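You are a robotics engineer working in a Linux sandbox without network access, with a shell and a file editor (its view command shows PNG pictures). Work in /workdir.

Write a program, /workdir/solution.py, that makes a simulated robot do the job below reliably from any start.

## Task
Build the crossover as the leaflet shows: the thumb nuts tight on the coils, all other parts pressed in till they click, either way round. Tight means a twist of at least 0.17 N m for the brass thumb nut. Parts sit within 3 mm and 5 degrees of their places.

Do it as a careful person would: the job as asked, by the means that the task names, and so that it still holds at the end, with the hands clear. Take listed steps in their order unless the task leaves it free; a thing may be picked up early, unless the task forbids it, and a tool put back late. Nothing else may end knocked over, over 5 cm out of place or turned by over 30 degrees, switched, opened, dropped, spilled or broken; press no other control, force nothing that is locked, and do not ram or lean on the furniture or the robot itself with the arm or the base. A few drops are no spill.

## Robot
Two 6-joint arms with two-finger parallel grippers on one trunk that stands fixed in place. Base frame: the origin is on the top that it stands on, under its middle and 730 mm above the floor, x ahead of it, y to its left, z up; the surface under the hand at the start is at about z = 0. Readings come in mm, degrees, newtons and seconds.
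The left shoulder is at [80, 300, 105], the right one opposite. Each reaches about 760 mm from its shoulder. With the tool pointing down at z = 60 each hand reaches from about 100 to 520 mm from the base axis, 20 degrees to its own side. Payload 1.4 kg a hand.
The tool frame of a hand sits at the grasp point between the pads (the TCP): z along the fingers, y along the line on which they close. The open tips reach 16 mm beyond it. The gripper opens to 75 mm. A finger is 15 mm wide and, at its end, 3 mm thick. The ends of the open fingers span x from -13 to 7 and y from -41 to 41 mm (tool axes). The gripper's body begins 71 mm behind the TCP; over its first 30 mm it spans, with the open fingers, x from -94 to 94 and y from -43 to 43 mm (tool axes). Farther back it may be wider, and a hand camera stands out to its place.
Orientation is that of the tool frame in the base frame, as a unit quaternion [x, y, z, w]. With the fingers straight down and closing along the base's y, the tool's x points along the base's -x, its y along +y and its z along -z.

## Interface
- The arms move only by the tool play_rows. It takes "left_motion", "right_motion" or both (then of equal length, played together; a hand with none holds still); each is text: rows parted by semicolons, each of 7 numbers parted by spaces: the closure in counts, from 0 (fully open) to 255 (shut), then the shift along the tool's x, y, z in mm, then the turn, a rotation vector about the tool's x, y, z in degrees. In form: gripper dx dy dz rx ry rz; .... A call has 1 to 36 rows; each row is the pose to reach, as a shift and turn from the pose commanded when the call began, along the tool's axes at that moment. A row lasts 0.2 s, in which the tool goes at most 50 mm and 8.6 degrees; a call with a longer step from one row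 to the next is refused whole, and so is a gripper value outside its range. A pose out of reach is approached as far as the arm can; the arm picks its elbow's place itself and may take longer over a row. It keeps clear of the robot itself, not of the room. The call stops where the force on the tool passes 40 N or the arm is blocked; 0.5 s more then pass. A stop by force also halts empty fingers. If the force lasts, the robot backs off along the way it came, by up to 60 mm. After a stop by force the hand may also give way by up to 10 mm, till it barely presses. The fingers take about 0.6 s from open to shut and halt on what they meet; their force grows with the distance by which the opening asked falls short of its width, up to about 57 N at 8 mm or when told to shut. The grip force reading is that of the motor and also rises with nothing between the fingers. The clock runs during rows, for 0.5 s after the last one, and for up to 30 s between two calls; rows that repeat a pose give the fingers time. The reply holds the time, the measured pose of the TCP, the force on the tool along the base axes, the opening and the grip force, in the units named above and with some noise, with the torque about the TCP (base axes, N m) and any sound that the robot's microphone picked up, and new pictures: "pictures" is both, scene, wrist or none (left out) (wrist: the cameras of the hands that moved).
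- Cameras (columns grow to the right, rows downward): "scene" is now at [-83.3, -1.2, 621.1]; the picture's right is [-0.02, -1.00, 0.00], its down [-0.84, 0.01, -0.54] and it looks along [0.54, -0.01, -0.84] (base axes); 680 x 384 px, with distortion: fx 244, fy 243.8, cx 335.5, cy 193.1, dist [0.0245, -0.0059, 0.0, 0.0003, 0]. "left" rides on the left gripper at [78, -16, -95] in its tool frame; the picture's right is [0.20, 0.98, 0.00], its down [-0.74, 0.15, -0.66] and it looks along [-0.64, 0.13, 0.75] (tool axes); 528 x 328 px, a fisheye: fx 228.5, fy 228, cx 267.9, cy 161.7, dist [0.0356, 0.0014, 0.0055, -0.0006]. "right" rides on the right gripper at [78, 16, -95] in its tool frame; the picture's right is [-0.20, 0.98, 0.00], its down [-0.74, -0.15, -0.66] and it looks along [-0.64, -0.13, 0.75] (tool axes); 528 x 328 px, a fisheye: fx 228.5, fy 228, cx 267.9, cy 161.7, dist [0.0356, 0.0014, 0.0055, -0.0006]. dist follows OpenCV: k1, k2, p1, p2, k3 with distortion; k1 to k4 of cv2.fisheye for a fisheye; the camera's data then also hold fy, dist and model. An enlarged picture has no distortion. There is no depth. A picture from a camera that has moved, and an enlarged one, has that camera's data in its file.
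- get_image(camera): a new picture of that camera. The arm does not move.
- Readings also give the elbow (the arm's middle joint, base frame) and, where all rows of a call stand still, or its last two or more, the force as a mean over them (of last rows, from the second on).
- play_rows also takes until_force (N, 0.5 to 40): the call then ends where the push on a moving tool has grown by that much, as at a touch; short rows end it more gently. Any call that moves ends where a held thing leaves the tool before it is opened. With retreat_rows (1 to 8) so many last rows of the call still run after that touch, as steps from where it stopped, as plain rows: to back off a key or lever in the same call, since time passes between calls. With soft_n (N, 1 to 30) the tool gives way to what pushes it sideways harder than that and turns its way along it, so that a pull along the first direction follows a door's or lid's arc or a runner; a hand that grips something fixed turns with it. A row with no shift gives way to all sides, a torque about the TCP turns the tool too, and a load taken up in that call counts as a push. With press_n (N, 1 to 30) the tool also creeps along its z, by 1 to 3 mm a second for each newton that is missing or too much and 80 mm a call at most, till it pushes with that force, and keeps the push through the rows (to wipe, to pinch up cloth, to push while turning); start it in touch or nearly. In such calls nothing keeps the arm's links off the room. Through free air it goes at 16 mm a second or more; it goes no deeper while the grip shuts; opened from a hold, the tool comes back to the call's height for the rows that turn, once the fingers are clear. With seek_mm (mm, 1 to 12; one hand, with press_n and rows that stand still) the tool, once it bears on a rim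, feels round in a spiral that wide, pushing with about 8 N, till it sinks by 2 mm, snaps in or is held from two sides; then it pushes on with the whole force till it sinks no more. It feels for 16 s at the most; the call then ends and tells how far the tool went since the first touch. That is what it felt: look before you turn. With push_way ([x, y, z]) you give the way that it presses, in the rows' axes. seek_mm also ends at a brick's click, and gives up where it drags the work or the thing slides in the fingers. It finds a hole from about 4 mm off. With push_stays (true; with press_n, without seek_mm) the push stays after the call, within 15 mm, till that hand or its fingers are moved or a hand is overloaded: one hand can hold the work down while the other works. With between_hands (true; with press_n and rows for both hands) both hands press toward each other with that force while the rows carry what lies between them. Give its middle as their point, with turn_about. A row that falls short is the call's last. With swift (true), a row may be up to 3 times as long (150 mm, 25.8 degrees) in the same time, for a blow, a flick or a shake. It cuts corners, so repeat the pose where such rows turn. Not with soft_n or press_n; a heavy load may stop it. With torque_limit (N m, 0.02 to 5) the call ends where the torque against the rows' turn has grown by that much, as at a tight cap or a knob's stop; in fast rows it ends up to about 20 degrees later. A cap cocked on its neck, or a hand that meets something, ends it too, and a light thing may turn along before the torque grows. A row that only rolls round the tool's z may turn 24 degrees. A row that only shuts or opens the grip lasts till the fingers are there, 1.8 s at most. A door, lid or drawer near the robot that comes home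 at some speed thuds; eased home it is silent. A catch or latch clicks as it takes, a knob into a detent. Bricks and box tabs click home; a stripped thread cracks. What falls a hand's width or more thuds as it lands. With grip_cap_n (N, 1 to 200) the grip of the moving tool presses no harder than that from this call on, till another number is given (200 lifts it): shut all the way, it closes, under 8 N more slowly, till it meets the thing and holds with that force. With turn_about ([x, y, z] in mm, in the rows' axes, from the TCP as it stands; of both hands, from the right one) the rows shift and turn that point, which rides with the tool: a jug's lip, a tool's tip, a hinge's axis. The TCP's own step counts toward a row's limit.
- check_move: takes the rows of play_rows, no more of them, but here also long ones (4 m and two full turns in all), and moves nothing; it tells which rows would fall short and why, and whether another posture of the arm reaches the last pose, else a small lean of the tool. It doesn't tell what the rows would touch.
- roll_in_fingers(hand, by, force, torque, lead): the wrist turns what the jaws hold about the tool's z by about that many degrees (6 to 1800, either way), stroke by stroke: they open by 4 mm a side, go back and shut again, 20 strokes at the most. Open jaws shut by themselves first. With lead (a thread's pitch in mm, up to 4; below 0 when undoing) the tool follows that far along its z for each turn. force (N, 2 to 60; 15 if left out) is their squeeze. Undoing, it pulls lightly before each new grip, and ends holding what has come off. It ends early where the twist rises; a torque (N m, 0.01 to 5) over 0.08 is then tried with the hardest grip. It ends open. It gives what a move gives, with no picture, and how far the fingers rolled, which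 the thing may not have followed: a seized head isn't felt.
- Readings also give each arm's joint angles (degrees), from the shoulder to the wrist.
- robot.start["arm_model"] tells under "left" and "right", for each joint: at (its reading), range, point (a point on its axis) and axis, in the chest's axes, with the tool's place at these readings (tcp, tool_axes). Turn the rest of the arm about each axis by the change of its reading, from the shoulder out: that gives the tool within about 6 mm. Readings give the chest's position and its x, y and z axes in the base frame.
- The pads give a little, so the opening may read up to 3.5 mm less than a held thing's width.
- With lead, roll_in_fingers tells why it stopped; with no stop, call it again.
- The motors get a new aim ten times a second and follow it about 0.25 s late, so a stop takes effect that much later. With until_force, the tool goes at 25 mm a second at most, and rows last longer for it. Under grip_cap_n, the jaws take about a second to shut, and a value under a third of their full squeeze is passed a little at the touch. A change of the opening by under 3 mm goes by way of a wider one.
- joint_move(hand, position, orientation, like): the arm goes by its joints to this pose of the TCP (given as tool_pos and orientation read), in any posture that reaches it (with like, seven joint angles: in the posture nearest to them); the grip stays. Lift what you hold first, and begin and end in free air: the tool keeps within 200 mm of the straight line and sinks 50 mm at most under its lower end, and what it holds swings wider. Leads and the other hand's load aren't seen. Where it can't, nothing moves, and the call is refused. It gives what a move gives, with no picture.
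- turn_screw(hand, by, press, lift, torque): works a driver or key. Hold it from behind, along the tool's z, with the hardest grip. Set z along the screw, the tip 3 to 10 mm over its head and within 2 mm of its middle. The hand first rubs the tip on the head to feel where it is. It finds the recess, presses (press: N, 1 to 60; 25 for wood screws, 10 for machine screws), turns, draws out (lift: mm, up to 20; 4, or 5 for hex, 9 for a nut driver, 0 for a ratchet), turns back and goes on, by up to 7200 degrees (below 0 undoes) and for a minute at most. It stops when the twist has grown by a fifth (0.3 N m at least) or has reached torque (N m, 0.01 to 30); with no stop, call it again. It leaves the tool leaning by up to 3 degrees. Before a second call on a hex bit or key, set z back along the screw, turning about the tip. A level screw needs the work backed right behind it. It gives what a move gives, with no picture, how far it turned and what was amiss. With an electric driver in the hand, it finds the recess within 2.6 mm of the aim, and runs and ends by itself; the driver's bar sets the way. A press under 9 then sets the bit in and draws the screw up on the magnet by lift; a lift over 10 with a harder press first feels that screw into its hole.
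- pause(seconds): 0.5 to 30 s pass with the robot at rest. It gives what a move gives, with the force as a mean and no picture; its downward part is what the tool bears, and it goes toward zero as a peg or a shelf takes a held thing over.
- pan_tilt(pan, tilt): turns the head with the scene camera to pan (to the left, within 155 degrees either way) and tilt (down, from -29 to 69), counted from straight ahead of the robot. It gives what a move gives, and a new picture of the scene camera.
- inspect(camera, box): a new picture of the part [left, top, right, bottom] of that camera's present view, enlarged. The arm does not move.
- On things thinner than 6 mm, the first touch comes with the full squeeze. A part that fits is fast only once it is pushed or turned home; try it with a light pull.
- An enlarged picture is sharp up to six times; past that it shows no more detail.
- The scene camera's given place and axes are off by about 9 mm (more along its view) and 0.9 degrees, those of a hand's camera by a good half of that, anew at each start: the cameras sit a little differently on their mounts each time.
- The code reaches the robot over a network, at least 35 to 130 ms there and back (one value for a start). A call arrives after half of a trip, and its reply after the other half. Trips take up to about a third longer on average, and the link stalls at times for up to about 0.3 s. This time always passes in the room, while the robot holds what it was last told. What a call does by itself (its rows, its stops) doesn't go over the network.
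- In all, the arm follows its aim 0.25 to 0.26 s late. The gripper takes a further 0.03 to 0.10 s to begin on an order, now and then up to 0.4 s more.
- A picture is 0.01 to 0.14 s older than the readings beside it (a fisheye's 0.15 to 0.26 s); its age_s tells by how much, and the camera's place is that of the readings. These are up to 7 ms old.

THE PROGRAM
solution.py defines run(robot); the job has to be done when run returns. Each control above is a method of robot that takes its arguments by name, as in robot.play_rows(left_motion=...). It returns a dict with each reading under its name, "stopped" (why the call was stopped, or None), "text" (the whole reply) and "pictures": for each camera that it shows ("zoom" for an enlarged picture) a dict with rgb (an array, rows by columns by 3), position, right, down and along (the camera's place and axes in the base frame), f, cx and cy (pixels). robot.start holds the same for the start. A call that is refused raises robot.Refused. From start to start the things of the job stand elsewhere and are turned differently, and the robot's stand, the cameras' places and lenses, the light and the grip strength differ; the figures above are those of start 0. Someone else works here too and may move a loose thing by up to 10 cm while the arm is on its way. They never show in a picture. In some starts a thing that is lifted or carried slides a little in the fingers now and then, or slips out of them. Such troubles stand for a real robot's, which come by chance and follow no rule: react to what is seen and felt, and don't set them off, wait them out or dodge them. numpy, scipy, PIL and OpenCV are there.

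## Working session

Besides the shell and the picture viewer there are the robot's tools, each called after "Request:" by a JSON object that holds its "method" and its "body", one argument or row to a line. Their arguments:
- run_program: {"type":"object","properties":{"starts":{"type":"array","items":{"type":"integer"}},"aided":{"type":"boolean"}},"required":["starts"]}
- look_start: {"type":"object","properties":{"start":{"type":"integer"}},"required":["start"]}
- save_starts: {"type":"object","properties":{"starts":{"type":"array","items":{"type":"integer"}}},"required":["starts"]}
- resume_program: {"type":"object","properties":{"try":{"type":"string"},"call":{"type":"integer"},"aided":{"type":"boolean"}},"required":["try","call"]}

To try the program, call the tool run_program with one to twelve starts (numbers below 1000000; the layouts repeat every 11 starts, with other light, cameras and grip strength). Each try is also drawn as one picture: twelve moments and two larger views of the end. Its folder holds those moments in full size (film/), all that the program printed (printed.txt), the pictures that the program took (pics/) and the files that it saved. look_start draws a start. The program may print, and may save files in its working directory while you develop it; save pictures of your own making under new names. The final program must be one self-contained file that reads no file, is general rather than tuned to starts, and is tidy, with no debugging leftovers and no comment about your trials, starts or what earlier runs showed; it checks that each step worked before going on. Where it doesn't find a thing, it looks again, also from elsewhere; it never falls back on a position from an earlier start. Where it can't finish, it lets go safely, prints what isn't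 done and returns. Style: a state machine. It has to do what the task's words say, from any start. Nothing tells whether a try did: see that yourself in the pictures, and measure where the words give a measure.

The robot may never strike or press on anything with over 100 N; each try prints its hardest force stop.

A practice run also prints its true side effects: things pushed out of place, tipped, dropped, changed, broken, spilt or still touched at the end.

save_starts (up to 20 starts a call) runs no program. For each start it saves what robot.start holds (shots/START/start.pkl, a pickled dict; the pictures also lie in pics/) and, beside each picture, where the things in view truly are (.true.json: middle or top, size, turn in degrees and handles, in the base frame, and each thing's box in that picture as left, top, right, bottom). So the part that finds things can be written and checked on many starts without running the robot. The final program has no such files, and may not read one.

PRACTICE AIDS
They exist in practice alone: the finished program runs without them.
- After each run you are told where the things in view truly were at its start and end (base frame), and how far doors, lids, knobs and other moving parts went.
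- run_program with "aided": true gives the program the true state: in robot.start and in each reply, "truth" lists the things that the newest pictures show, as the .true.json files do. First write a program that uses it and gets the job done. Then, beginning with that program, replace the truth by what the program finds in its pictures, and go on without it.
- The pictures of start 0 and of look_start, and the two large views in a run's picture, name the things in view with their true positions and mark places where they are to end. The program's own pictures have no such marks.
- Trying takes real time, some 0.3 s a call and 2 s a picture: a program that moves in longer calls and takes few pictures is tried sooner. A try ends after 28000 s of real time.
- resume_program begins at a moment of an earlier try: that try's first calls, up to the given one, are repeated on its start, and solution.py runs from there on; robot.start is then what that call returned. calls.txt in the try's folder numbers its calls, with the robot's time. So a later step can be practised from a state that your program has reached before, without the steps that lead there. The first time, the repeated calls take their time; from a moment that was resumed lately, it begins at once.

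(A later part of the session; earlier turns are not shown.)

```bash
cd /workdir && sed -n 330,640p src/j_job.py; cat devtail.py; cat build.py; cat cfg.py; cat tdet2.py
```

```text
    # -- Fitting ---------------------------------------------------------------

    def height(self):
        """How far the held part is above its place."""
        return (self.arm.tool @ self.held)[2, 3] - self.place.pose[2, 3]

    def seat(self, height=0.0, aside=(0, 0)):
        """The tool's pose that has the held part so far above and beside its place."""
        return shift(*aside, height) @ self.move.target @ inverse(self.held)

    def offset(self):
        """How far the foot of the held part is beside its place."""
        foot = (0, 0, -np.sign(self.move.target[2, 2]) * self.part.kind.size[2] / 2)
        return (apply(self.arm.tool @ self.held, foot) - apply(self.move.target, foot))[:2]

    def sight_place(self, level=None):
        """See the board and the held part in one picture."""
        self.check_grip(self.arm, self.move.width)
        view = self.sight_board(self.arm, (self.arm.tool @ self.held)[:3, 3] - 6 * Z)
        self.sight_held(view, level)
        return view

    def face_place(self):
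        """Turn the part's target the way that leaves the hand most room."""
        arm, move, place = self.arm, self.move, self.place
        targets = place.pose @ place.kind.symmetries
        tools = targets @ inverse(self.held)
        costs = self.planner.rate(arm, tools, move.width + Planner.NARROW, place.hover, least=-3.0, spare=2.0)
        log('  facing', costs.min())  #DEV
        if not np.isfinite(costs.min()):
            raise Trouble(f"the {place.kind.name} can't be fitted the way it lies in the fingers")
        costs += np.nan_to_num(np.abs(arm.calibration.joints(tools) - arm.joints).max(-1)) / 150
        move.target = targets[costs.argmin()]

    def carry(self):
        """Bring the part above its place."""
        self.face_place()
        self.travel(self.arm, self.seat(self.place.hover), self.move.width)
        self.misses = []
        return self.align

    def align(self):
        """Hold the part a little above its stud or socket and correct by a picture."""
        arm, gap = self.arm, self.place.depth + 6
        for _ in range(3):
            before = self.held
            self.sight_place()
            log('  offset', self.offset(), 'height', round(self.height(), 1))  #DEV
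            if norm(turn_vector(inverse(before) @ self.held)) > 4:
                if self.count("turns") % 4 == 0:
                    raise Trouble(f"the {self.part.kind.name} keeps turning in the fingers")
                return self.carry
            change = difference(self.seat(gap), arm.tool, arm.tool[:3, 3])
            if norm(change[:3]) < 3 and norm(change[3:]) < 2:
                break
            arm.settle(self.seat(gap), 2.0, 40)
        return self.insert

    def next_aim(self):
        """Where to try: close to the place, but away from the spots at which the part has stayed on the rim."""
        spots = lattice((-3, -3), (3, 3), 0.25)
        sight = unit((self.place.pose - self.arm.camera)[:2, 3])
        belief = np.exp(-0.5 * ((spots @ sight / 1.3) ** 2 + (spots @ (-sight[1], sight[0]) / 0.7) ** 2))
        for miss in self.misses:
            belief *= 1 - 0.8 * np.exp(-0.5 * (norm(spots - miss) / 0.7) ** 2)
        return spots[(np.exp(-0.5 * (norm(spots[:, None] - spots) / 0.9) ** 2) @ belief).argmax()]

    def insert(self):
        """Lower the part; if it stays on the rim, see where it is and try again."""
        arm, place, aim = self.arm, self.place, self.next_aim()
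        if self.misses:
            arm.glide(shift(z=5) @ arm.tool, 40, free=False)
            arm.glide(self.seat(place.depth + 6, aim), 40)
        arm.clicked = False
        arm.glide(self.seat(place.depth - 6, aim), 20, push=place.push)
        log('  entered', round(self.height() - place.depth, 1), 'aim', aim, 'offset', self.offset(), arm.clicked)  #DEV
        depth = place.depth if arm.clicked else self.sight_depth()
        if place.fixing == "click" and 1.3 < depth < 3:
            arm.glide(self.seat(place.depth - 6, aim), 20, push=14)
            log('  nudged', round(self.height() - place.depth, 1), arm.clicked)  #DEV
            depth = place.depth if arm.clicked else self.sight_depth()
        if depth >= 3:
            self.engaged = True
            return self.press if place.fixing == "click" else self.lower
        if not self.misses or self.height() > place.depth:
            level = place.pose[2, 3] + place.depth
            self.held = inverse(arm.tool) @ along_ray(arm.tool @ self.held, arm.camera[:3, 3], level)
        self.misses.append(self.offset())
        log('  MISS', self.offset())  #DEV
        if len(self.misses) > 11:
            raise Trouble(f"the {place.kind.name} does not go in")
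        return self.insert

    def sight_depth(self):
        """How far the part has gone in: by the hand's height and, till the rim has been felt, by the line of sight."""
        view, place = self.sight_place(), self.place
        sighted = (self.plumb(view, self.arm.tool @ self.held, place.pose) - place.pose)[2, 3]
        log('  depth', round(place.depth - sighted, 1), round(place.depth - self.height(), 1), 'offset', self.offset())  #DEV
        return place.depth - (self.height() if self.misses else (self.height() + sighted) / 2)

    def rest(self):
        """How far above its place the part is when the hand lets go."""
        return self.NUT_TURNS * self.NUT_PITCH * (self.place.fixing == "thread")

    def lower(self):
        """Slide a coil down its stud, or a nut down to its thread, easing off where it catches."""
        for _ in range(10):
            before = self.height()
            if before < self.rest() + 1.5:
                break
            self.arm.glide(self.seat(max(self.rest(), before - 10)), 40, push=1.5)
            log('  lowered', round(self.height() - self.rest(), 1), 'offset', self.offset())  #DEV
            if self.height() < self.rest() + 3:
                break
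            if before - self.height() < 3:
                self.arm.glide(self.seat(self.height() + 4), 40, free=False)
        return self.release

    def press(self):
        """Press the part home till it clicks."""
        arm = self.arm
        for force in (14, 22, 30):
            if not arm.clicked:
                arm.glide(self.seat(), 25, push=force)
                log('  pressed', force, round(self.height(), 1), 'offset', self.offset(), arm.clicked)  #DEV
        arm.glide(self.seat(), 40, push=1.0)
        log('  eased', round(self.height(), 1), 'offset', self.offset())  #DEV
        return self.release

    def release(self):
        """Let go, and see whether the part is home; if it is not, take it again, higher up, and go on."""
        arm, place, kind = self.arm, self.place, self.part.kind
        seated(self)  #DEV
        arm.grip(self.move.width + Planner.NARROW)
        self.held, self.engaged = None, False
        view = self.sight_board(arm, place.pose[:3, 3])
        expected = shift(z=self.rest()) @ self.move.target
        seen = self.plumb(view, self.sight_near(arm, view, expected, 4), expected)
        miss = difference(kind.twin(seen, expected), expected, expected[:3, 3])
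        log('  home', miss, arm.clicked)  #DEV
        if not (arm.clicked if place.fixing == "click" else norm(miss[:3]) < 2.5 and norm(miss[3:]) < 8):
            return self.regrip(seen)
        self.loose.remove(self.part)
        self.fitted[place], self.part = Part(kind, place.pose), None
        self.room.furnish(self.others())
        if place.fixing == "thread":
            self.slack = place
        arm.glide(shift(z=kind.size[2] / 2 + 14) @ arm.tool, 80)
        return self.tighten if self.slack else self.done

    def regrip(self, seen):
        arm = self.arm
        if self.count("regrips") > 3:
            raise Trouble(f"the {self.part.kind.name} does not go home")
        tips = apply(arm.tool, (0, 0, TIP))[2] - seen[2, 3]
        arm.glide(shift(z=np.clip(self.part.kind.size[2] / 2 - 5 - tips, 0, 4)) @ arm.tool, 40)
        arm.grip(0)
        self.check_grip(arm, self.move.width)
        self.held = inverse(arm.tool) @ seen
        self.sight_place()
        arm.glide(self.seat(self.height() + 2), 40, free=False)
        self.misses = []
        return self.insert

    def tighten(self):
        """Run the nut down stroke by stroke, the last turns slowly, till the twist shows it tight."""
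        place = self.place = self.slack
        self.part = self.fitted[place]
        self.room.furnish(self.others())
        arm, tools = self.planner.stroke(place, self.NUT_OPENING)
        if arm is None:
            raise Trouble("no hand can turn the thumb nut")
        self.room.furnish([self.part, *self.others()])
        arm.closure = arm.closure_for(self.NUT_OPENING)
        self.travel(arm, shift(z=place.hover) @ tools[0], self.NUT_OPENING)
        left = self.turns_left(arm)
        sweep = (len(tools) - 1) * Planner.PITCH_STEP / 360

        def stroke(turns):
            return arm.calibration.joints(shift(z=self.NUT_PITCH * max(turns, 0)) @ tools)

        arm.settle(shift(z=self.NUT_PITCH * left) @ tools[0], 1.0, 60)
        while True:
            arm.grip(0)
            self.check_grip(arm, place.kind.size[0])
            if left - sweep > 1.0:
                arm.twist(stroke(left - 1.5))
            elif self.snug(arm, stroke(left - 1.5)):
                break
            reached = norm(stroke(left) - arm.joints).argmin()
            left -= reached * Planner.PITCH_STEP / 360
            log('  stroke', round(left, 2), 'twist', round(arm.moment[2], 2), 'at', (arm.tool @ inverse(tools[reached]) @ place.pose)[:3, 3] - place.pose[:3, 3], arm.opening)  #DEV
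            if left < -3:
                raise Trouble("the thumb nut does not get tight")
            arm.grip(self.NUT_OPENING)
            arm.twist(stroke(left)[reached::-1])
        arm.unwind()
        arm.grip(self.NUT_OPENING)
        arm.glide(shift(z=place.hover) @ arm.tool, 80)
        if self.turns_left(arm) > 2:
            raise Trouble("the thumb nut is tight before it is down")
        self.slack = self.part = None
        return self.done

    def snug(self, arm, path):
        """Turn the nut slowly along a stroke, and step by step once it bears. Tells whether it is tight."""
        at = 0
        while at < len(path) - 1:
            at += 1
            arm.twist(path[at:at + 1])
            log('  snug', at, round(arm.moment[2], 2))  #DEV
            if arm.moment[2] > self.NUT_TIGHT:
                return True
            if arm.moment[2] < self.NUT_BEARS and at < len(path) - 4:
                arm.twist(path[at + 1:-2], self.NUT_BEARS)
                at = norm(path - arm.joints).argmin()
        return False

    def turns_left(self, arm):
        """How many turns the nut is above its coil, as a picture shows."""
        home = self.place.pose
        view = self.sight_board(arm, home[:3, 3])
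        seen = self.sight_near(arm, view, shift(z=3) @ home, 2)
        log('  nut above', round((self.plumb(view, seen, home) - home)[2, 3], 1))  #DEV
        return (self.plumb(view, seen, home) - home)[2, 3] / self.NUT_PITCH

    def done(self):
        print(f"Fitted: the {self.place.kind.name} at {self.place.at}.")
        self.counts = Counter(checks=self.counts["checks"])
        self.failed_grasps = []
        return self.choose

    # -- Troubles and the end --------------------------------------------------

    def free_hands(self):
        """Put a part that is still held back on the mat, open the fingers and lift the hands."""
        for arm in self.arms:
            if arm.parked:
                continue
            if self.held is not None and not self.engaged and arm.closure > 250 and arm.opening > 4:
                self.put_back()
                continue
            if arm.closure > 250:
                arm.unwind()
                arm.grip(arm.opening + Planner.NARROW + 2)
            self.held, self.engaged = None, False
            self.rise(arm)

    def rise(self, arm):
        """Lift a hand straight up, clear of the tallest things."""
        height = 85 - apply(arm.tool, (0, 0, TIP))[2]
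        for rise in np.arange(height, 3, -10):
            if arm.margin(raised(arm.tool, rise)) > 1:
                arm.glide(raised(arm.tool, rise), 80)
                break

    def put_back(self):
        arm, kind = self.arm, self.part.kind
        self.rise(arm)
        lying = pose((arm.tool @ self.held)[:3, :3])
        targets = np.array([shift(*spot, MAT_TOP + kind.below(rest) + 1) @ spin(z=angle) @ rest
                            for rest in (pose(kind.levelled(lying, 0)[:3, :3]), lying)
                            for spot in self.planner.spots(kind, self.others()) for angle in range(-90, 91, 30)])
        costs = self.planner.rate(arm, targets @ inverse(self.held), self.move.width + Planner.WIDE, Planner.LIFT, least=-2.0)
        costs += 3 * (np.arange(len(targets)) >= len(targets) / 2) + norm(targets[:, :2, 3] - arm.tool[:2, 3]) / 100
        if not np.isfinite(costs.min()):
            raise Trouble(f"there is no room to put the {kind.name} down")
        target = targets[costs.argmin()]
        self.travel(arm, shift(z=Planner.LIFT - 10) @ target @ inverse(self.held), self.move.width)
        self.put(target)

    def recover(self):
        """After a trouble, free the hands and look at the table afresh."""
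        if self.engaged and self.arm.opening > self.move.width - 4:
            return self.release
        self.free_hands()
        return self.survey

    def verify(self):
        """With the hands clear, see that every part is in its place."""
        self.part = None
        self.give_way(None)
        view, missing = self.head.overview(self.count("checks") - 1), []
        for place, part in self.fitted.items():
            self.part = part
            others = near(view, [*self.fixed, *self.others()], part.position, 2 * part.kind.bound)
            fit = fit_pose(view, part, others, information(1.0, 0.5), (1.3, 0.8), 2.5)
            miss = norm((self.plumb(view, fit.pose, part.pose) - part.pose)[:3, 3])
            log('  verify', part.kind.name, round(fit.support, 2), round(miss, 1))  #DEV
            if fit.support < 0.35 or miss > 5:
                missing.append(place)
        keep('scene', view, None, [], True)  #DEV
        if missing and self.counts["checks"] < 3:
            return self.verify
        for place in missing:
            del self.fitted[place]
        return self.survey if missing else self.stop

    def stop(self):
        self.free_hands()
        self.give_way(None)


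def run(robot):
    Job(robot).run()


# ---- development only ----
import os, pickle, time, traceback
np.set_printoptions(precision=2, suppress=True, linewidth=220)
_f=open('log.txt','w'); _T=[]; _S=dict(n=0,t=0.0,t0=time.time(),calls=0,truth={})
START=int(os.getcwd().split('start')[-1]) if 'start' in os.getcwd() else -1
def log(*a): print(*a,file=_f,flush=True)
def clock(job): return f"t={_S['t']:.0f} real={time.time()-_S['t0']:.0f} call={_S['calls']}"
def track(arm,reply):
    _T.append(dict(hand=arm.hand,t=reply['time_s'],cmd=arm.kinematics.solve(arm.command),q=arm.joints,aim=arm.aim,sag=arm.sag,force=reply[arm.hand+'_ft_force'],moment=arm.moment,w=arm.opening,state=_S.get('state'),call=_S['calls'],tool=arm.tool,goal=arm.goal))
    odd={k:v for k,v in reply.items() if (k in('stopped','heard') and v) or 'reach' in k or 'short' in k}
    if odd: log('    !',odd)
    if VERBOSE: log('     mv',arm.hand,'err',(arm.tool-arm.goal)[:3,3],'dq',arm.joints-arm.aim,'F',reply[arm.hand+'_ft_force'],'w',arm.opening)
def keep(tag,view,body,others,ok):
    _S['n']+=1; im=np.ascontiguousarray(view.rgb[:,:,::-1]).copy()
    pickle.dump(dict(tag=tag,call=_S['calls'],f=view.f,middle=view.middle,pose=view.pose,body=body and body.pose,ok=ok,others=[(getattr(getattr(o,'kind',None),'name',len(o.solids)),o.pose) for o in others],**_S['info']()),open(f"k{_S['n']:03d}.pkl",'wb'))
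    cv2.imwrite(f"k{_S['n']:03d}_raw.png",im)
    _f.seek(_f.tell()-1); log('  #%d'%_S['n'])
def seated(job):
    if SEATED and job.held is not None:
        _S['seated']=True; h=job.held; r=job.arm.calibration.residual
        try: job.sight_place(job.place.pose[2,3]+job.rest())
        except Trouble as e: log(e)
        log('  SEATED',job.part.kind.name,'held error',(job.arm.tool@h-job.arm.tool@job.held)[:3,3],'off',(job.arm.tool@job.held-job.move.target)[:2,3]); job.held=h; job.arm.calibration.residual=r; _S['seated']=False
class Spy:
    def __init__(s,robot): s._r=robot; s.start=robot.start; s.Refused=robot.Refused
    def __getattr__(s,name):
        def call(**k):
            r=getattr(s._r,name)(**k); _S['calls']+=1; _S['t']=r.get('time_s',_S['t'])
            if r.get('truth'): _S['truth']=r['truth']
            return r
        return call
def run(robot):
    job=Job(Spy(robot))
    _S['info']=lambda: dict(kind=job.part and job.part.kind.name,held=job.held,arms=[(a.hand,a.calibration.mount,a.opening,a.parked) for a in job.arms],target=job.move and job.move.target,rest=job.place and job.rest(),seated=_S.get('seated'),truth=_S['truth'],parts=[(p.kind.name,p.pose) for p in job.others()])
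    try:
        setup(job); job.run()
    except Exception:
        log(traceback.format_exc()); raise
    finally:
        log('END',clock(job)); pickle.dump(_T,open('track.pkl','wb')); pickle.dump([(a.hand,a.calibration.samples,a.calibration.values,a.calibration.base,a.calibration.mount) for a in job.arms],open('calib.pkl','wb'))
VERBOSE=False; SEATED=False
def setup(job): pass
def only(job,names):
    """work on these places alone, but know all parts"""
    keepers=[p for i,p in enumerate(PLACES) if i in names]; fa=Finder.find_all
    Job.todo=property(lambda s:[p for p in keepers if p not in s.fitted])
    Finder.find_all=lambda s,kinds: fa(s,[p.kind for p in PLACES if p not in job.fitted])
import glob, sys, re
s=''.join(open(f).read() for f in sorted(glob.glob('/workdir/src/*.py')))
if len(sys.argv)>1 and sys.argv[1]=='final':
    s=''.join(l for l in s.splitlines(True) if not l.rstrip().endswith('#DEV'))
else:
    s+=open('/workdir/devtail.py').read()+(open(sys.argv[1]).read() if len(sys.argv)>1 else '')
compile(s,'solution.py','exec'); open('/workdir/solution.py','w').write(s); print(len(s.splitlines()),'lines')
VERBOSE=False; SEATED=False
from ov import *
import pal, time, os, multiprocessing as mp
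TR={K%11:d['truth'] for K,d in pal.M.items()}
CASES=[(os.path.basename(r),n) for r in sorted(glob.glob('/workdir/runs/029_*')) for n in (1,2)]+[(os.path.basename(r),1) for r in sorted(glob.glob('/workdir/runs/025_*'))]+[('mos',K) for K in pal.M]
ALL=[]; _r=Finder.recognise
def rec(s,k,sp):
    p=_r(s,k,sp); ALL.append(p); return p
Finder.recognise=rec
def scene(run,n):
    v,k,t=scene0(run,n); v.light=v.light_on_mat(k); return v,k,t
def scene0(run,n):
    if run=='mos':
        d=pal.M[n]; return View(d['pic'],d['pose']),[Body(BOARD,np.eye(4)),Body(GROUND,np.eye(4)),Body(LEAFLET,d['leaflet'])],TR[n%11]
    d=load_k(run,n); L=[l for l in open(f'/workdir/runs/{run}/log.txt') if 'leaflet' in l][0]; st=np.array(L[L.index('[')+1:L.index(']')].split(),float)
    return d['view'],[*d['fixed'],Body(LEAFLET,motion(st))],TR[int(run.split('start')[1])%11]
def one(c):
    ALL.clear(); v,known,truth=scene(*c); t0=time.time(); F=Finder(v,known,np.zeros(3),0.1); parts=F.find_all([p.kind for p in PLACES]); out=[]
    T=[(t,*pal.true_pose(t)) for t in truth if 'tilt' in t and 'board' not in t['name']]
    fp=[p for p in ALL if p and all(norm(p.position-P[:3,3])>15 or k is not p.kind for t,k,P in T)]; fp=sorted(fp,key=lambda p:-p.quality)[:2]
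    out.append(f"{c[0][-8:]}/{c[1]} {time.time()-t0:.0f}s n={len(parts)} tried {len(ALL)} minq {min(p.quality for p in parts):.2f} false "+' '.join(f'{p.kind.name[:7]}@{p.position[0]:.0f},{p.position[1]:.0f}:{p.support:.2f}/{p.colour:.2f}'+'!!'*(p in parts) for p in fp))
    for t,k,P in T:
        p=min([p for p in parts if p.kind is k],key=lambda p:norm(p.position-P[:3,3]),default=None)
        if p is None or norm(p.position-P[:3,3])>15:
            q=_r(F,k,P[:3,3]); s=F.spots(k); dd=norm((s-P[:3,3])[:,:2]) if len(s) else np.array([999])
            out.append(f"    MISSED {k.name} {P[:3,3].round()} rank {dd.argmin()} d {dd.min():.0f} "+(f'{q.support:.2f}/{q.colour:.2f} e {norm(q.position-P[:3,3]):.0f}' if q else '')); continue
        tilt=angle_between(p.pose[:3,2],Z); tt=t['tilt']
        if k.name=='resistor': tilt,tt=min(tilt,180-tilt),min(tt,180-tt)
        e=p.position-P[:3,3]; dy=0 if k.round or 45<t['tilt']<135 else wrap(np.degrees(np.arctan2(p.pose[1,0],p.pose[0,0])-np.arctan2(P[1,0],P[0,0])),180)
        if norm(e)>7 or abs(tilt-tt)>15 or abs(dy)>8 or p.quality<.9: out.append(f"      {k.name} {P[:3,3].round()} e {norm(e):.0f} tilt {tt}/{tilt:.0f} dy {dy:.0f} {p.support:.2f}/{p.colour:.2f}")
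    return '\n'.join(out)
if __name__=='__main__':
    cs=[c for c in CASES if len(sys.argv)<2 or any(a in f'{c[0]}/{c[1]}' for a in sys.argv[1:])]
    with mp.Pool(2) as P:
        for o in P.imap(one,cs): print(o,flush=True)
```

```bash
cd /workdir && sed -n 205,225p src/g_arm.py; cat ov.py; cat tlook.py; cat lg.sh; cat crops.py; cat rebuild.py; cat edit.py; ls runs | tail -30
```

```text
    def twist(self, path, limit=None):
        """Turn along a path of joint readings: swiftly, or slowly till the twist reaches a limit."""
        rows = path + self.sag
        if limit:
            self.send([*rows, rows[-1]], torque_limit=limit)
        else:
            self.send([*rows[1:-1:2], rows[-1], rows[-1]], swift=True)
        if not self.stopped:
            self.aim = path[-1]

    def unwind(self):
        """Take the command back to where the hand is, so that it does not spring when it lets go."""
        self.follow([self.joints], free=False)

    def travel(self, joints, room, points):
        """Go by the joints, drawing the arm up and in as far as it takes to stay clear."""
        best = None
        for share in (0, 0.08, 0.16, 0.3, 0.5):
            ends = np.array([self.joints, joints])
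            drawn = ends + share * (self.PARK - ends) * (0, 1, 1, 0, 0, 0)
            path = np.array([ends[0], *drawn, ends[1]] if share else ends)
from lib2 import *
import sys, pickle
KN={k.name:k for k in KINDS}
def load_k(run,n):
    d=pickle.load(open(f'/workdir/runs/{run}/k{n:03d}.pkl','rb')); im=cv2.imread(f'/workdir/runs/{run}/k{n:03d}_raw.png')
    v=View(dict(rgb=im[:,:,::-1],f=d['f'],cx=d['middle'][0],cy=d['middle'][1]),d['pose']); d['view']=v
    act=[a for a in d['arms'] if not a[3]]; a=act[-1] if act else d['arms'][0]; d['arm']=a
    d['tool']=v.pose@inverse(a[1]); d['fing']=Body(finger_solids(a[2]),d['tool'])
    d['P']=[Body(KN[n].solids,p) for n,p in d['parts']]
    d['fixed']=[Body(BOARD,np.eye(4)),Body(GROUND,np.eye(4))]
    d['B']=Body(KN[d['kind']].solids,d['body']) if d['tag'] in('held','look') and d['body'] is not None else None
    if d['tag']=='board' and d['held'] is not None: d['B']=Body(KN[d['kind']].solids,d['tool']@d['held'])
    return d
def overlay(run,n,z=1,crop=None,raw=False):
    d=load_k(run,n); v=d['view']; B=[d['B']] if d['B'] else []
    if raw: im=cv2.resize(np.ascontiguousarray(v.rgb[:,:,::-1]),None,fx=z,fy=z,interpolation=cv2.INTER_CUBIC)
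    else:
        im=draw(v,d['fixed'][0],[d['fixed'][1],d['fing'],*B,*d['P']],5,z=z,col=(0,255,255))
        im=draw(v,d['fing'],[*d['fixed'],*B,*d['P']],4,im=im,z=z,col=(0,0,255))
        if B: im=draw(v,B[0],[*d['fixed'],d['fing'],*d['P']],3,im=im,z=z)
    if crop and B:
        c=v.project(B[0].pose[:3,3])*z; r=crop*v.scale(B[0].pose[:3,3])*z
        im=cv2.getRectSubPix(im,(int(2*r),int(2*r)),(float(round(c[0]))+.5*(1-int(2*r)%2),float(round(c[1]))+.5*(1-int(2*r)%2)))
    cv2.putText(im,f"{n} {d['tag']}",(3,14),0,.5,(255,255,255),1)
    return im
if __name__=='__main__':
    run=sys.argv[1]; cols=int(sys.argv[2]); z=float(sys.argv[3]); crop=float(sys.argv[4])
    ims=[overlay(run,int(n.rstrip('r')),z,crop,n.endswith('r')) for n in sys.argv[5:]]
    print([i.shape for i in ims]); mont(ims,cols,'/workdir/v/m.png')
from kidx import *
import json
RUNS=[r for r in sorted(os.listdir('runs')) if r[:3] in sys.argv[1:]]
for i in index(RUNS):
    if i['tag']!='look' or i['body'] is None: continue
    d=load_k(i['run'],i['n']); v=d['view']; k=KN[i['kind']]; b=i['body']; pt=b[:3,3]
    sc=[*d['fixed'],*d['P'],Body(finger_solids(d['arm'][2])+PALM,d['tool'])]
    t=time.time(); F=Finder(v,sc,pt,1.5); sp=F.spots(k); f=F.find(k,1,sp[norm((sp-pt)[:,:2])<k.bound+26][:3])
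    if not f: print(i['run'],i['n'],k.name,'NONE'); continue
    p=f[0]; g=F.settle(k,p.pose,d['fixed'])
    print(i['run'],i['n'],k.name[:8],p.position.round(1),'old',(pt-p.position).round(1),'tilt',round(k.tilt(b),1),round(k.tilt(p.pose),1),'cue',round((p.pose-g)[2,3],1),'sup',round(p.support,2),round(p.colour,2),round(time.time()-t,1))
#!/bin/bash
# lg.sh run [extra grep -v patterns]
r=$1; shift
sed -n '/\[choose\]/,$p' /workdir/runs/$r/log.txt | grep -v -e travel -e register -e found -e overview -e "^\[" -e "  near" -e "  held" -e "stroke True" -e "  carry [0-9]" "$@" | sed -e 's/  */ /g' | cut -c1-170
from kidx import *
def crop(run,n,size=380,r=None,raw=True):
    d=load_k(run,n); k=KN[d['kind']]; b=d['B'].pose if d['B'] else None; v=d['view']
    if b is None: im=cv2.resize(np.ascontiguousarray(v.rgb[:,:,::-1]),(size,size))
    else:
        r=r or k.bound+4; z=size/(2*r*v.scale(b[:3,3])); im=cv2.resize(overlay(run,n,z,r,raw),(size,size))
    cv2.putText(im,run[-8:],(3,size-6),0,.5,(255,255,255),1); return im
if __name__=='__main__':
    cols=int(sys.argv[1]); size=int(sys.argv[2]); ims=[]
    for a in sys.argv[3:]:
        if 'start' in a: run=a
        else: ims.append(crop(run,int(a.rstrip('o')),size,raw=not a.endswith('o')))
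    mont(ims,cols,'/workdir/v/m.png')
from kidx import *
import lib2
lib2.log=lambda *a:None; lib2.keep=lambda *a:None
class FR:
    def __init__(s,K): s.start=pickle.load(open(f'/workdir/shots/{K%11}/start.pkl','rb')); s.Refused=KeyError
def rebuild(run,n,leaf=(205,0)):
    K=int(run.split('start')[1]); job=Job(FR(K)); C=pickle.load(open(f'/workdir/runs/{run}/calib.pkl','rb'))
    for a,(h,s,v,b,m) in zip(job.arms,C):
        c=a.calibration; c.samples,c.values,c.base,c.mount=s,v,b,m; J,P,_=map(np.array,zip(*s)); c.usual_bend=c._bend(J,P,v).mean(0); a.joints=a.PARK.copy(); a.parked=True
    L=[l for l in open(f'/workdir/runs/{run}/log.txt') if 'leaflet' in l][0]; st=np.array(L[L.index('[')+1:L.index(']')].split(),float)
    job.fixed.append(Body(LEAFLET,motion(st))); job.room=Room(job.fixed); job.planner=Planner(job.arms,job.room)
    d=load_k(run,n); job.loose=[Part(KN[k],p) for k,p in d['parts']]; job.room.furnish(job.loose); job.held=d['held']
    return job,d
def sub(f,a,b):
    f='/workdir/src/'+f; s=open(f).read(); assert s.count(a)==1,(f,a,s.count(a)); open(f,'w').write(s.replace(a,b))
def between(f,a,b,new):
    f='/workdir/src/'+f; s=open(f).read(); assert s.count(a)==1,(a,s.count(a)); i=s.index(a); j=s.index(b,i); open(f,'w').write(s[:i]+new+s[j:])
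020_start18
020_start19
020_start20
020_start21
021_start0
021_start3
021_start5
021_start9
022_start0
023_start0
024_start0
024_start3
024_start5
024_start9
025_start10
025_start6
025_start7
025_start8
029_start107
029_start121
029_start122
029_start129
029_start130
029_start138
029_start139
029_start140
029_start142
029_start146
029_start147
029_start155
```

```bash
cd /workdir && ./lg.sh 025_start10 -e stroke -e snug -e "size cue" -e facing -e "  seen" -e "  offset" | cut -c1-140 | head -230
```

```text
 plan large coil [-142. 299. 4. 0. -0. -1.] left 58 73.0 [-141. 295. 19. 13. -11. 103.] cost 3.7 True [40. 85. 15. 0. 0. 0.]
 plan large coil [-144. 303. 3. 0. 0. -1.] left 58 73.0 [-143. 299. 19. 14. -11. 103.] cost 3.8 True [40. 85. 15. 0. 0. 0.]
 ! {'stopped': 'stopped in row 6 (left hand): the held thing left the tool; the commanded pose is now the measured one'}
TROUBLE the left arm was stopped: stopped in row 6 (left hand): the held thing left the tool; the commanded pose is now the measured one
 plan large coil [ 31. 133. 20. -0. 11. -1.] left 58 73.0 [ 31. 136. 36. -7. -4. -30.] cost 3.5 True [40. 85. 15. 0. 0. 0.]
 plan large coil [ 32. 133. 20. -0. 11. -1.] left 58 73.0 [ 31. 136. 36. -7. -4. -30.] cost 3.4 True [40. 85. 15. 0. 0. 0.]
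TROUBLE the large coil can't be fitted the way it lies in the fingers
 plan large coil [ 58. 228. 4. 0. -0. 9.] left 58 73.0 [ 58. 232. 19. -12. -11. -96.] cost 3.7 True [40. 85. 15. 0. 0. 0.]
 plan large coil [ 60. 228. 4. -0. 0. 9.] left 58 73.0 [ 60. 232. 19. -13. -11. -96.] cost 3.7 True [40. 85. 15. 0. 0. 0.]
TROUBLE the large coil can't be fitted the way it lies in the fingers
 plan large coil [ 58. 229. 4. 0. -0. -1.] left 58 73.0 [ 57. 223. 14. 28. 21. -103.] cost 5.5 True [40. 85. 15. 0. 0. 0.]
 plan large coil [ 60. 228. 4. 0. -0. -1.] left 58 73.0 [ 58. 222. 20. 21. 16. -104.] cost 5.3 True [40. 85. 15. 0. 0. 0.]
 entered -11.1 aim [0. 0.] offset [-1.32 -0.53] False
 depth 9.3 11.1 offset [-1.16 -0. ]
 lowered 15.2 offset [-1.23 -0.02]
 lowered 0.2 offset [-1.02 0.19]
 home [-0.69 0.3 1.4 -0.05 -0. 0. ] False
 plan medium coil [131. 278. 2. 0. -0. -3.] left 48 63.0 [130. 275. 13. 9. -13. 72.] cost 3.1 True [40. 8. 13. 0. 0. 0.]
 plan medium coil [132. 278. 1. 0. -0. -3.] left 48 63.0 [131. 275. 12. 10. -13. 72.] cost 3.2 True [40. 8. 13. 0. 0. 0.]
TROUBLE the medium coil can't be fitted the way it lies in the fingers
 plan medium coil [ 60. 230. 2. 0. -0. -4.] left 48 63.0 [ 61. 227. 13. 13. -11. 100.] cost 3.2 True [40. 8. 13. 0. 0. 0.]
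 plan medium coil [ 62. 232. 1. 0. 0. -4.] left 48 63.0 [ 62. 229. 12. 13. -11. 100.] cost 3.2 True [40. 8. 13. 0. 0. 0.]
TROUBLE the medium coil can't be fitted the way it lies in the fingers
 plan medium coil [ 59. 230. 2. 0. -0. 4.] left 48 63.0 [ 60. 233. 13. -13. -11. -100.] cost 3.2 True [40. 8. 13. 0. 0. 0.]
 plan medium coil [ 59. 230. 2. -0. 0. 4.] left 48 63.0 [ 60. 232. 13. -13. -11. -100.] cost 3.2 True [40. 8. 13. 0. 0. 0.]
TROUBLE the medium coil can't be fitted the way it lies in the fingers
 plan medium coil [ 58. 229. 2. 0. -0. 8.] left 48 63.0 [ 57. 233. 19. -13. 11. 98.] cost 4.5 True [40. 8. 13. 0. 0. 0.]
 plan medium coil [ 59. 230. 2. 0. 0. 8.] left 48 63.0 [ 59. 235. 19. -13. 11. 98.] cost 4.4 True [40. 8. 13. 0. 0. 0.]
 entered -8.7 aim [0. 0.] offset [0.18 1.52] False
 depth 7.7 9.4 offset [-0.52 0.63]
 lowered 15.8 offset [-0.79 0.56]
 lowered 4.0 offset [-0.44 0.53]
 lowered 0.6 offset [-0.12 0.69]
 home [-0.07 0. 2.03 0.04 -0.04 -0. ] False
 plan small coil [143. 51. -0. 0. -0. 7.] left 38 53.0 [140. 53. 11. -5. -14. -38.] cost 3.1 True [ 40. -60. 11. 0. 0. 0.]
 plan small coil [142. 52. -1. -0. -0. 7.] left 38 53.0 [140. 54. 10. -5. -15. -38.] cost 3.3 True [ 40. -60. 11. 0. 0. 0.]
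TROUBLE the small coil can't be fitted the way it lies in the fingers
 plan small coil [129. 39. -0. 0. -0. 4.] left 38 53.0 [129. 43. 15. -12. 11. 94.] cost 3.5 True [ 40. -60. 11. 0. 0. 0.]
 plan small coil [128. 38. -1. -0. 0. 4.] left 38 53.0 [127. 42. 15. -12. 11. 94.] cost 3.5 True [ 40. -60. 11. 0. 0. 0.]
 entered -0.3 aim [0. 0.] offset [ 2.5 -1.47] False
 depth 0.8 -0.6 offset [ 2.24 -1.27]
 MISS [ 2.09 -1.43]
 entered -0.3 aim [0. 0.] offset [ 0.57 -0.84] False
 depth -0.7 -0.0 offset [ 0.75 -0.99]
 MISS [ 0.74 -1. ]
 entered -9.0 aim [0. 0.25] offset [-1.8 -0.3] False
 depth 9.3 10.2 offset [-1.18 0.69]
 lowered 11.6 offset [-0.89 -0.22]
 lowered -0.6 offset [-0.47 0.61]
 home [-0.37 0.38 0.94 -0.02 0.03 0. ] False
 plan thumb nut [-52. 234. -2. 0. -0. -4.] left 25 40.0 [-52. 234. 14. 0. -0. 11.] cost 0.4 True [40. 85. 40. 0. 0. 0.]
 plan thumb nut [-137. 189. -2. 0. -0. -3.] left 25 40.0 [-137. 189. 14. 0. -0. 27.] cost 0.4 True [40. 85. 40. 0. 0. 0.]
 plan thumb nut [-156. 56. -2. 0. -0. -9.] left 25 40.0 [-156. 56. 14. 0. -0. 21.] cost 0.4 True [40. 85. 40. 0. 0. 0.]
 plan thumb nut [-136. 190. -1. -0. 0. -3.] left 25 40.0 [-136. 190. 15. 0. 0. 42.] cost 0.6 True [40. 85. 40. 0. 0. 0.]
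 entered -5.4 aim [0. 0.] offset [-0.19 -0.17] False
 depth 4.7 4.4 offset [-0.37 -0.2 ]
 home [-0.3 0.11 0.36 -0.08 0.02 -0. ] False
 nut above 6.4
 ! {'stopped': 'stopped in row 12 (left hand): the torque grew by the amount asked; the commanded pose is now the measured one'}
 nut above 0.0
 plan thumb nut [-52. 234. -2. 0. -0. -4.] left 25 40.0 [-52. 234. 14. 0. -0. 11.] cost 0.5 True [40. 8. 36. 0. 0. 0.]
 plan thumb nut [-156. 56. -2. 0. -0. -9.] left 25 40.0 [-156. 56. 14. 0. -0. 21.] cost 0.5 True [40. 8. 36. 0. 0. 0.]
 plan thumb nut [-51. 235. -2. 0. -0. -4.] left 25 40.0 [-51. 235. 14. 0. -0. 11.] cost 0.6 True [40. 8. 36. 0. 0. 0.]
 entered -6.4 aim [0. 0.] offset [0.39 0.61] False
 depth 4.9 5.6 offset [-0.22 0.62]
 home [-0.21 0.02 0.04 -0.02 0. 0. ] False
 nut above 6.4
 ! {'stopped': 'stopped in row 21 (left hand): the torque grew by the amount asked; the commanded pose is now the measured one'}
 nut above -0.2
 plan thumb nut [-156. 56. -2. 0. -0. -9.] left 25 40.0 [-155. 57. 14. -1. 7. 21.] cost 0.6 True [ 40. -60. 32. 0. 0. 0.]
 plan thumb nut [-154. 55. -1. -0. 0. -9.] left 25 40.0 [-153. 56. 14. -1. 7. 21.] cost 0.8 True [ 40. -60. 32. 0. 0. 0.]
 entered -6.1 aim [0. 0.] offset [-0.06 0.05] False
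 depth 4.3 4.8 offset [-0.11 0.31]
 home [ 0.01 -0. 0.76 -0.01 0.01 -0. ] False
 nut above 6.0
 ! {'stopped': 'stopped in row 11 (left hand): the torque grew by the amount asked; the commanded pose is now the measured one'}
 nut above -0.2
 plan resistor [-214. -301. -14. 0. -0. 91.] right 48 63.0 [-214. -301. 2. 0. 0. 1.] cost 4.3 True [ -40. -105. 8. 0. 0. 0.]
 plan resistor [-171. -117. -5. -4. -23. -1.] left 12 27.0 [-178. -116. 10. -4. -23. -1.] cost 2.8 True [-40. -72. 8. 0. 0. 0.]
 plan resistor [-176. -119. -4. 1. -17. 0.] left 12 27.0 [-181. -119. 11. 1. -17. 0.] cost 2.1 True [-40. -72. 8. 0. 0. 0.]
 entered 1.5 aim [0. 0.] offset [ 1.36 -0.3 ] False
 depth -3.8 -2.6 offset [0.66 0.37]
 MISS [2.16 0.66]
 ! {'heard': 'snap'}
 entered -5.5 aim [0. 0.] offset [-0.81 0.13] True
 eased 0.9 offset [-0.92 0.3 ]
 home [ 0.02 -0.09 -0.04 0.01 0.03 -0.06] True
 plan resistor [-214. -301. -14. 0. -0. 91.] right 48 63.0 [-214. -301. 2. 0. 0. 1.] cost 4.3 True [ -40. -105. 8. 0. 0. 0.]
 plan resistor [-212. -302. -16. -0. -0. 92.] right 48 63.0 [-210. -302. -2. -0. 7. 2.] cost 9.8 False [-126. -130. -3. -0. 0. 30.]
 plan resistor [-126. -130. -3. -0. 0. 30.] right 12 27.0 [-126. -130. 13. 0. -0. 30.] cost 1.5 True [ -40. -105. 8. 0. 0. 0.]
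 plan resistor [-128. -130. -3. 0. 0. 30.] right 12 27.0 [-128. -130. 13. 0. 0. 30.] cost 1.7 True [ -40. -105. 8. 0. 0. 0.]
 ! {'heard': 'snap'}
 entered -5.6 aim [0. 0.] offset [ 0.15 -0.17] True
 eased 0.9 offset [0.56 0.29]
 home [-0.03 -0.11 -0.05 0.02 0.01 -0.01] True
 plan terminal block [-139. -400. -14. 76. -58. -58.] right 20 35.0 [-139. -400. -1. -0. 0. 105.] cost 21.9 False [-126. -55. -3. 30. 110. 1
 plan terminal block [-197. -16. -12. -0. -0. 74.] left 16 31.0 [-197. -16. 4. 0. -0. -106.] cost 1.1 True [ 0. 139. 10. 0. 0. 0.]
 plan terminal block [-197. -18. -12. -0. 0. 74.] left 16 31.0 [-197. -18. 4. -0. -0. -106.] cost 1.1 True [ 0. 139. 10. 0. 0. 0.]
 ! {'heard': 'snap'}
 entered -7.0 aim [0. 0.] offset [0.48 0.01] True
 eased -1.1 offset [ 0.06 -0.5 ]
 home [ 0.09 -0.51 0.34 0.03 0.04 -0.02] True
 plan terminal block [-139. -400. -14. 76. -58. -58.] right 20 35.0 [-139. -400. -1. -0. 0. 105.] cost 22.3 False [-126. -55. -3. 88. -24. -
 plan terminal block [-138. -401. -15. 76. -58. -58.] right 20 35.0 [-138. -401. -2. 0. -0. 105.] cost 22.4 False [-126. -55. -3. 88. -24. -
 plan terminal block [-126. -55. -3. 88. -24. -24.] right 36 51.0 [-130. -61. 9. 16. -27. 59.] cost 14.6 False [-126. -210. 0. 0. 23. 178.]
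 plan terminal block [-127. -55. -2. 88. -24. -24.] right 36 51.0 [-130. -61. 10. 16. -27. 58.] cost 14.7 False [-126. -210. 0. -0. 23. 178.
 plan terminal block [-126. -210. -1. 0. 0. 180.] right 16 31.0 [-126. -210. 15. -0. -0. -0.] cost 1.0 True [ 0. -139. 10. 0. 0. 0.]
 plan terminal block [-126. -211. -2. -0. 0. -180.] right 16 31.0 [-126. -211. 14. 0. 0. 0.] cost 1.2 True [ 0. -139. 10. 0. 0. 0.]
 ! {'heard': 'snap'}
 entered -5.3 aim [0. 0.] offset [-0.29 0.26] True
 eased 1.0 offset [0.05 0.35]
 home [-0. -0.01 -0.2 0. 0.02 0.05] True
 plan fuse [-205. -169. -11. -0. -0. 164.] right 10 25.0 [-204. -169. 3. 11. -2. 164.] cost 1.3 True [ 48. -112. 11. 0. 0. 90.]
 plan fuse [-203. -169. -9. 12. -8. 163.] right 10 25.0 [-200. -172. 5. 22. -10. 162.] cost 2.3 True [ 48. -112. 11. 0. 0. 90.]
 entered 1.6 aim [0. 0.] offset [-1.32 -0.17] False
 depth -0.9 -1.6 offset [-0.63 -0.46]
 MISS [-0.36 0.89]
 entered 0.1 aim [ 0. -0.5] offset [-0.26 0.85] False
 depth -0.4 0.4 offset [-0.33 0.9 ]
 MISS [-0.33 0.9 ]
 entered -1.6 aim [ 0. -0.75] offset [0.28 0.24] False
 depth 1.1 1.8 offset [-0.38 0.74]
 ! {'heard': 'snap'}
 nudged -4.1 True
 eased 3.8 offset [-1.04 1.3 ]
 home [-0.5 0.1 3.91 -0.01 0.02 0.02] True
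 plan black capacitor [ 99. -366. 4. 0. -0. -10.] right 21.0 36.0 [ 99. -366. 17. 0. -0. -115.] cost 0.6 True [-37. -36. 15. 0. 0. 0.]
 plan black capacitor [ 98. -366. 3. -0. 0. -10.] right 21.0 36.0 [ 98. -366. 16. -0. -0. -115.] cost 0.7 True [-37. -36. 15. 0. 0. 0.]
 entered -3.2 aim [0. 0.] offset [-0.33 -0.6 ] False
 depth 4.0 3.1 offset [-0.4 0.74]
 ! {'heard': 'snap'}
 pressed 14 -0.3 offset [0.49 0.52] True
 eased 1.6 offset [0.27 1.82]
 home [-0.12 -0.04 -0.09 0.01 0. -0. ] True
 plan red capacitor [ -68. -403. -5. -0. -0. -28.] right 24 39.0 [ -67. -404. 8. 3. 7. -43.] cost 0.9 True [-37. 3. 18. 0. 0. 0.]
 plan red capacitor [ -68. -401. -4. -0. -0. -28.] right 24 39.0 [ -67. -402. 8. 3. 7. -43.] cost 1.1 True [-37. 3. 18. 0. 0. 0.]
 entered 3.3 aim [0. 0.] offset [0.02 2.38] False
 depth -2.9 -3.3 offset [1.82 2.43]
 MISS [0.55 3.3 ]
 ! {'heard': 'snap'}
 entered -8.3 aim [0. 0.] offset [0.12 0.87] True
 eased 0.6 offset [1.29 1.44]
 home [-0.06 -0.11 -0.24 0.01 -0. -0. ] True
 plan blue capacitor [ 188. -282. -7. 70. 68. 68.] right 29.0 44.0 [ 185. -285. 3. 15. -15. -4.] cost 18.1 False [-126. -55. 4. 14. 108. 101
 plan blue capacitor [ 182. -281. -4. 70. 68. 68.] right 29.0 44.0 [ 178. -284. 7. 15. -15. -3.] cost 18.4 False [-126. -55. 4. 14. 108. 101
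 plan blue capacitor [-126. -55. 4. 14. 108. 101.] left 29.0 44.0 [-123. -50. 14. -31. -18. -117.] cost 11.7 False [-126. 100. 11. 4. 7. 90.
 plan blue capacitor [-122. -51. 3. 15. 108. 100.] left 29.0 44.0 [-119. -46. 13. -32. -18. -118.] cost 11.7 False [-126. 100. 11. 4. 7. 90.
 plan blue capacitor [-126. 100. 9. 0. 0. 90.] left 29.0 44.0 [-126. 100. 20. -0. -0. -150.] cost 0.4 True [-37. 47. 20. 0. 0. 0.]
 plan blue capacitor [-128. 100. 9. 0. 0. 90.] left 29.0 44.0 [-128. 100. 20. -0. -0. -150.] cost 0.6 True [-37. 47. 20. 0. 0. 0.]
 entered -7.0 aim [0. 0.] offset [-0.26 0.43] False
 depth 6.2 5.7 offset [-0.17 0.59]
 ! {'heard': 'snap'}
 pressed 14 -3.1 offset [-0.9 -0.17] True
 eased -2.0 offset [-0.15 0.41]
 home [-0. 0. -2.64 -0.1 0.05 0. ] True
 plan yellow capacitor [ -32. -190. 11. -0. -0. 1.] left 34 49.0 [ -31. -188. 22. -8. 13. 61.] cost 1.3 True [-37. 95. 22. 0. 0. 0.]
 plan yellow capacitor [ -34. -192. 12. -0. 0. 1.] left 34 49.0 [ -33. -189. 23. -8. 14. 61.] cost 1.5 True [-37. 95. 22. 0. 0. 0.]
 entered -7.5 aim [0. 0.] offset [ 1.71 -1.17] False
 depth 9.1 3.6 offset [ 0.94 -1.86]
 ! {'heard': 'snap'}
 pressed 14 -0.6 offset [ 1.76 -2.05] True
 eased 1.1 offset [-0.56 -2.94]
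 home [ 1.07 -0.51 -1.23 0.01 0.01 -0. ] True
 verify large coil 0.94 0.8
 verify medium coil 0.87 0.9
 verify small coil 0.88 2.1
 verify thumb nut 0.7 0.5
 verify thumb nut 0.74 0.3
 verify thumb nut 0.75 0.3
 verify resistor 0.69 0.8
 verify resistor 0.91 0.7
 verify terminal block 0.92 1.1
 verify terminal block 0.92 0.2
 verify fuse 0.89 2.2
 verify black capacitor 0.84 0.6
 verify red capacitor 0.91 1.3
 verify blue capacitor 0.93 4.0
 verify yellow capacitor 0.88 3.1 #230
END t=1457 real=2710 call=819
```

```bash
cd /workdir && grep -n -B12 -A3 "can't be fitted" runs/025_start10/log.txt | grep -v -e travel | cut -c1-200 | head -90; grep -c "can't be fitted" runs/025_*/log.txt runs/024_*/log.txt
```

```text
115-[choose] t=129 real=220 call=70
116-  plan large coil [ 31. 133.  20.  -0.  11.  -1.] left 58 73.0 [ 31. 136.  36.  -7.  -4. -30.] cost 3.5 True [40. 85. 15.  0.  0.  0.]
117-[look] t=129 real=220 call=70
119-  size cue large coil [ 0.21 -0.13 -0.44]
120-  seen 0.97 0.92 [ 0.75 -0.13 -0.39] tilt 10.8
121-  plan large coil [ 32. 133.  20.  -0.  11.  -1.] left 58 73.0 [ 31. 136.  36.  -7.  -4. -30.] cost 3.4 True [40. 85. 15.  0.  0.  0.]
122-[grasp] t=149 real=232 call=72
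123-  near ['0.82/92', '0.82/92', '0.85/98'] moved [-0.77  0.05  0.96] turned [-0.21 -0.51  0.01]   #24
124-  held [ 0.06 -0.09  0.03] [-0.04 -0.19  0.01]
125-[carry] t=162 real=245 call=80
126-  facing inf
127:TROUBLE the large coil can't be fitted the way it lies in the fingers
128-[recover] t=162 real=245 call=80
130-[survey] t=171 real=255 call=87
--
135-[choose] t=177 real=285 call=96
136-  plan large coil [ 58. 228.   4.   0.  -0.   9.] left 58 73.0 [ 58. 232.  19. -12. -11. -96.] cost 3.7 True [40. 85. 15.  0.  0.  0.]
137-[look] t=177 real=286 call=96
139-  size cue large coil [ 0.   -0.43 -0.62]
140-  seen 0.97 0.95 [ 2.2  -0.49 -0.27] tilt 0.2
141-  plan large coil [ 60. 228.   4.  -0.   0.   9.] left 58 73.0 [ 60. 232.  19. -13. -11. -96.] cost 3.7 True [40. 85. 15.  0.  0.  0.]
142-[grasp] t=197 real=297 call=98
143-  near ['0.81/73', '0.81/73', '0.86/80'] moved [ 1.35 -0.05  0.45] turned [-0.25 -0.59  0.07]   #27
144-  held [0.08 2.11 0.  ] [-0.19 -0.04  0.  ]
145-[carry] t=209 real=312 call=107
146-  facing inf
147:TROUBLE the large coil can't be fitted the way it lies in the fingers
148-[recover] t=209 real=312 call=107
150-[survey] t=218 real=322 call=114
--
191-[choose] t=277 real=413 call=145
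192-  plan medium coil [131. 278.   2.   0.  -0.  -3.] left 48 63.0 [130. 275.  13.   9. -13.  72.] cost 3.1 True [40.  8. 13.  0.  0.  0.]
193-[look] t=277 real=414 call=145
195-  size cue medium coil [ 0.39  1.75 -2.41]
196-  seen 0.92 0.94 [ 1.38  0.05 -1.19] tilt 0.2
197-  plan medium coil [132. 278.   1.   0.  -0.  -3.] left 48 63.0 [131. 275.  12.  10. -13.  72.] cost 3.2 True [40.  8. 13.  0.  0.  0.]
198-[grasp] t=283 real=419 call=147
199-  near ['0.69/53', '0.69/53', '0.76/63'] moved [ 1.39 -0.16 -0.68] turned [-0.26 -1.04  0.09]   #40
200-  held [-0.25 -1.14  0.  ] [0.09 0.03 0.  ]
201-[carry] t=292 real=430 call=154
202-  facing inf
203:TROUBLE the medium coil can't be fitted the way it lies in the fingers
204-[recover] t=292 real=430 call=154
206-[survey] t=302 real=438 call=160
--
211-[choose] t=307 real=457 call=169
212-  plan medium coil [ 60. 230.   2.   0.  -0.  -4.] left 48 63.0 [ 61. 227.  13.  13. -11. 100.] cost 3.2 True [40.  8. 13.  0.  0.  0.]
213-[look] t=307 real=457 call=169
215-  size cue medium coil [-0.55  1.65 -2.44]
216-  seen 0.92 0.94 [ 1.12  1.3  -1.23] tilt 0.2
217-  plan medium coil [ 62. 232.   1.   0.   0.  -4.] left 48 63.0 [ 62. 229.  12.  13. -11. 100.] cost 3.2 True [40.  8. 13.  0.  0.  0.]
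218-[grasp] t=321 real=466 call=171
219-  near ['0.68/48', '0.68/48', '0.79/68'] moved [ 1.32 -0.1  -1.19] turned [ 0.44 -1.14 -0.02] TURNED  #43
220-  held [ 0.06 -0.56  0.  ] [ 1.2 -0.2 -0.1]
221-[carry] t=329 real=477 call=177
222-  facing inf
223:TROUBLE the medium coil can't be fitted the way it lies in the fingers
224-[recover] t=329 real=477 call=177
226-[survey] t=340 real=488 call=184
--
231-[choose] t=344 real=514 call=193
232-  plan medium coil [ 59. 230.   2.   0.  -0.   4.] left 48 63.0 [  60.  233.   13.  -13.  -11. -100.] cost 3.2 True [40.  8. 13.  0.  0.  0.]
233-[look] t=344 real=514 call=193
235-  size cue medium coil [-0.05 -0.44 -0.61]
236-  seen 0.98 0.94 [-0.15 -0.32 -0.23] tilt 0.1
237-  plan medium coil [ 59. 230.   2.  -0.   0.   4.] left 48 63.0 [  60.  232.   13.  -13.  -11. -100.] cost 3.2 True [40.  8. 13.  0.  0.  0.]
238-[grasp] t=364 real=527 call=195
239-  near ['0.73/51', '0.73/51', '0.76/56'] moved [ 0.58 -0.11 -0.2 ] turned [ 0.14 -0.72 -0.06]   #46
240-  held [ 0.01  0.57 -0.  ] [-0.15  0.05 -0.  ]
241-[carry] t=374 real=540 call=203
242-  facing inf
243:TROUBLE the medium coil can't be fitted the way it lies in the fingers
244-[recover] t=374 real=540 call=203
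246-[survey] t=383 real=548 call=210
--
288-[choose] t=431 real=632 call=239
289-  plan small coil [143.  51.  -0.   0.  -0.   7.] left 38 53.0 [140.  53.  11.  -5. -14. -38.] cost 3.1 True [ 40. -60.  11.   0.   0.   0.]
290-[look] t=431 real=632 call=239
292-  size cue small coil [ 0.9  -0.56 -1.39]
293-  seen 0.97 0.94 [-0.85  0.58 -0.72] tilt 0.1
294-  plan small coil [142.  52.  -1.  -0.  -0.   7.] left 38 53.0 [140.  54.  10.  -5. -15. -38.] cost 3.3 True [ 40. -60.  11.   0.   0.   0.]
295-[grasp] t=435 real=639 call=241
296-  near ['0.74/14', '0.74/15', '0.76/23'] moved [ 0.98 -0.32  0.29] turned [-0.14 -0.32  0.11]   #59
297-  held [-1.44  0.61  0.  ] [ 0.02  0.01 -0.  ]
298-[carry] t=447 real=653 call=250
299-  facing inf
300:TROUBLE the small coil can't be fitted the way it lies in the fingers
301-[recover] t=447 real=653 call=250
303-[survey] t=454 real=662 call=256
runs/025_start10/log.txt:6
runs/025_start6/log.txt:1
runs/025_start7/log.txt:8
runs/025_start8/log.txt:0
runs/024_start0/log.txt:3
runs/024_start3/log.txt:0
runs/024_start5/log.txt:0
runs/024_start9/log.txt:0
```

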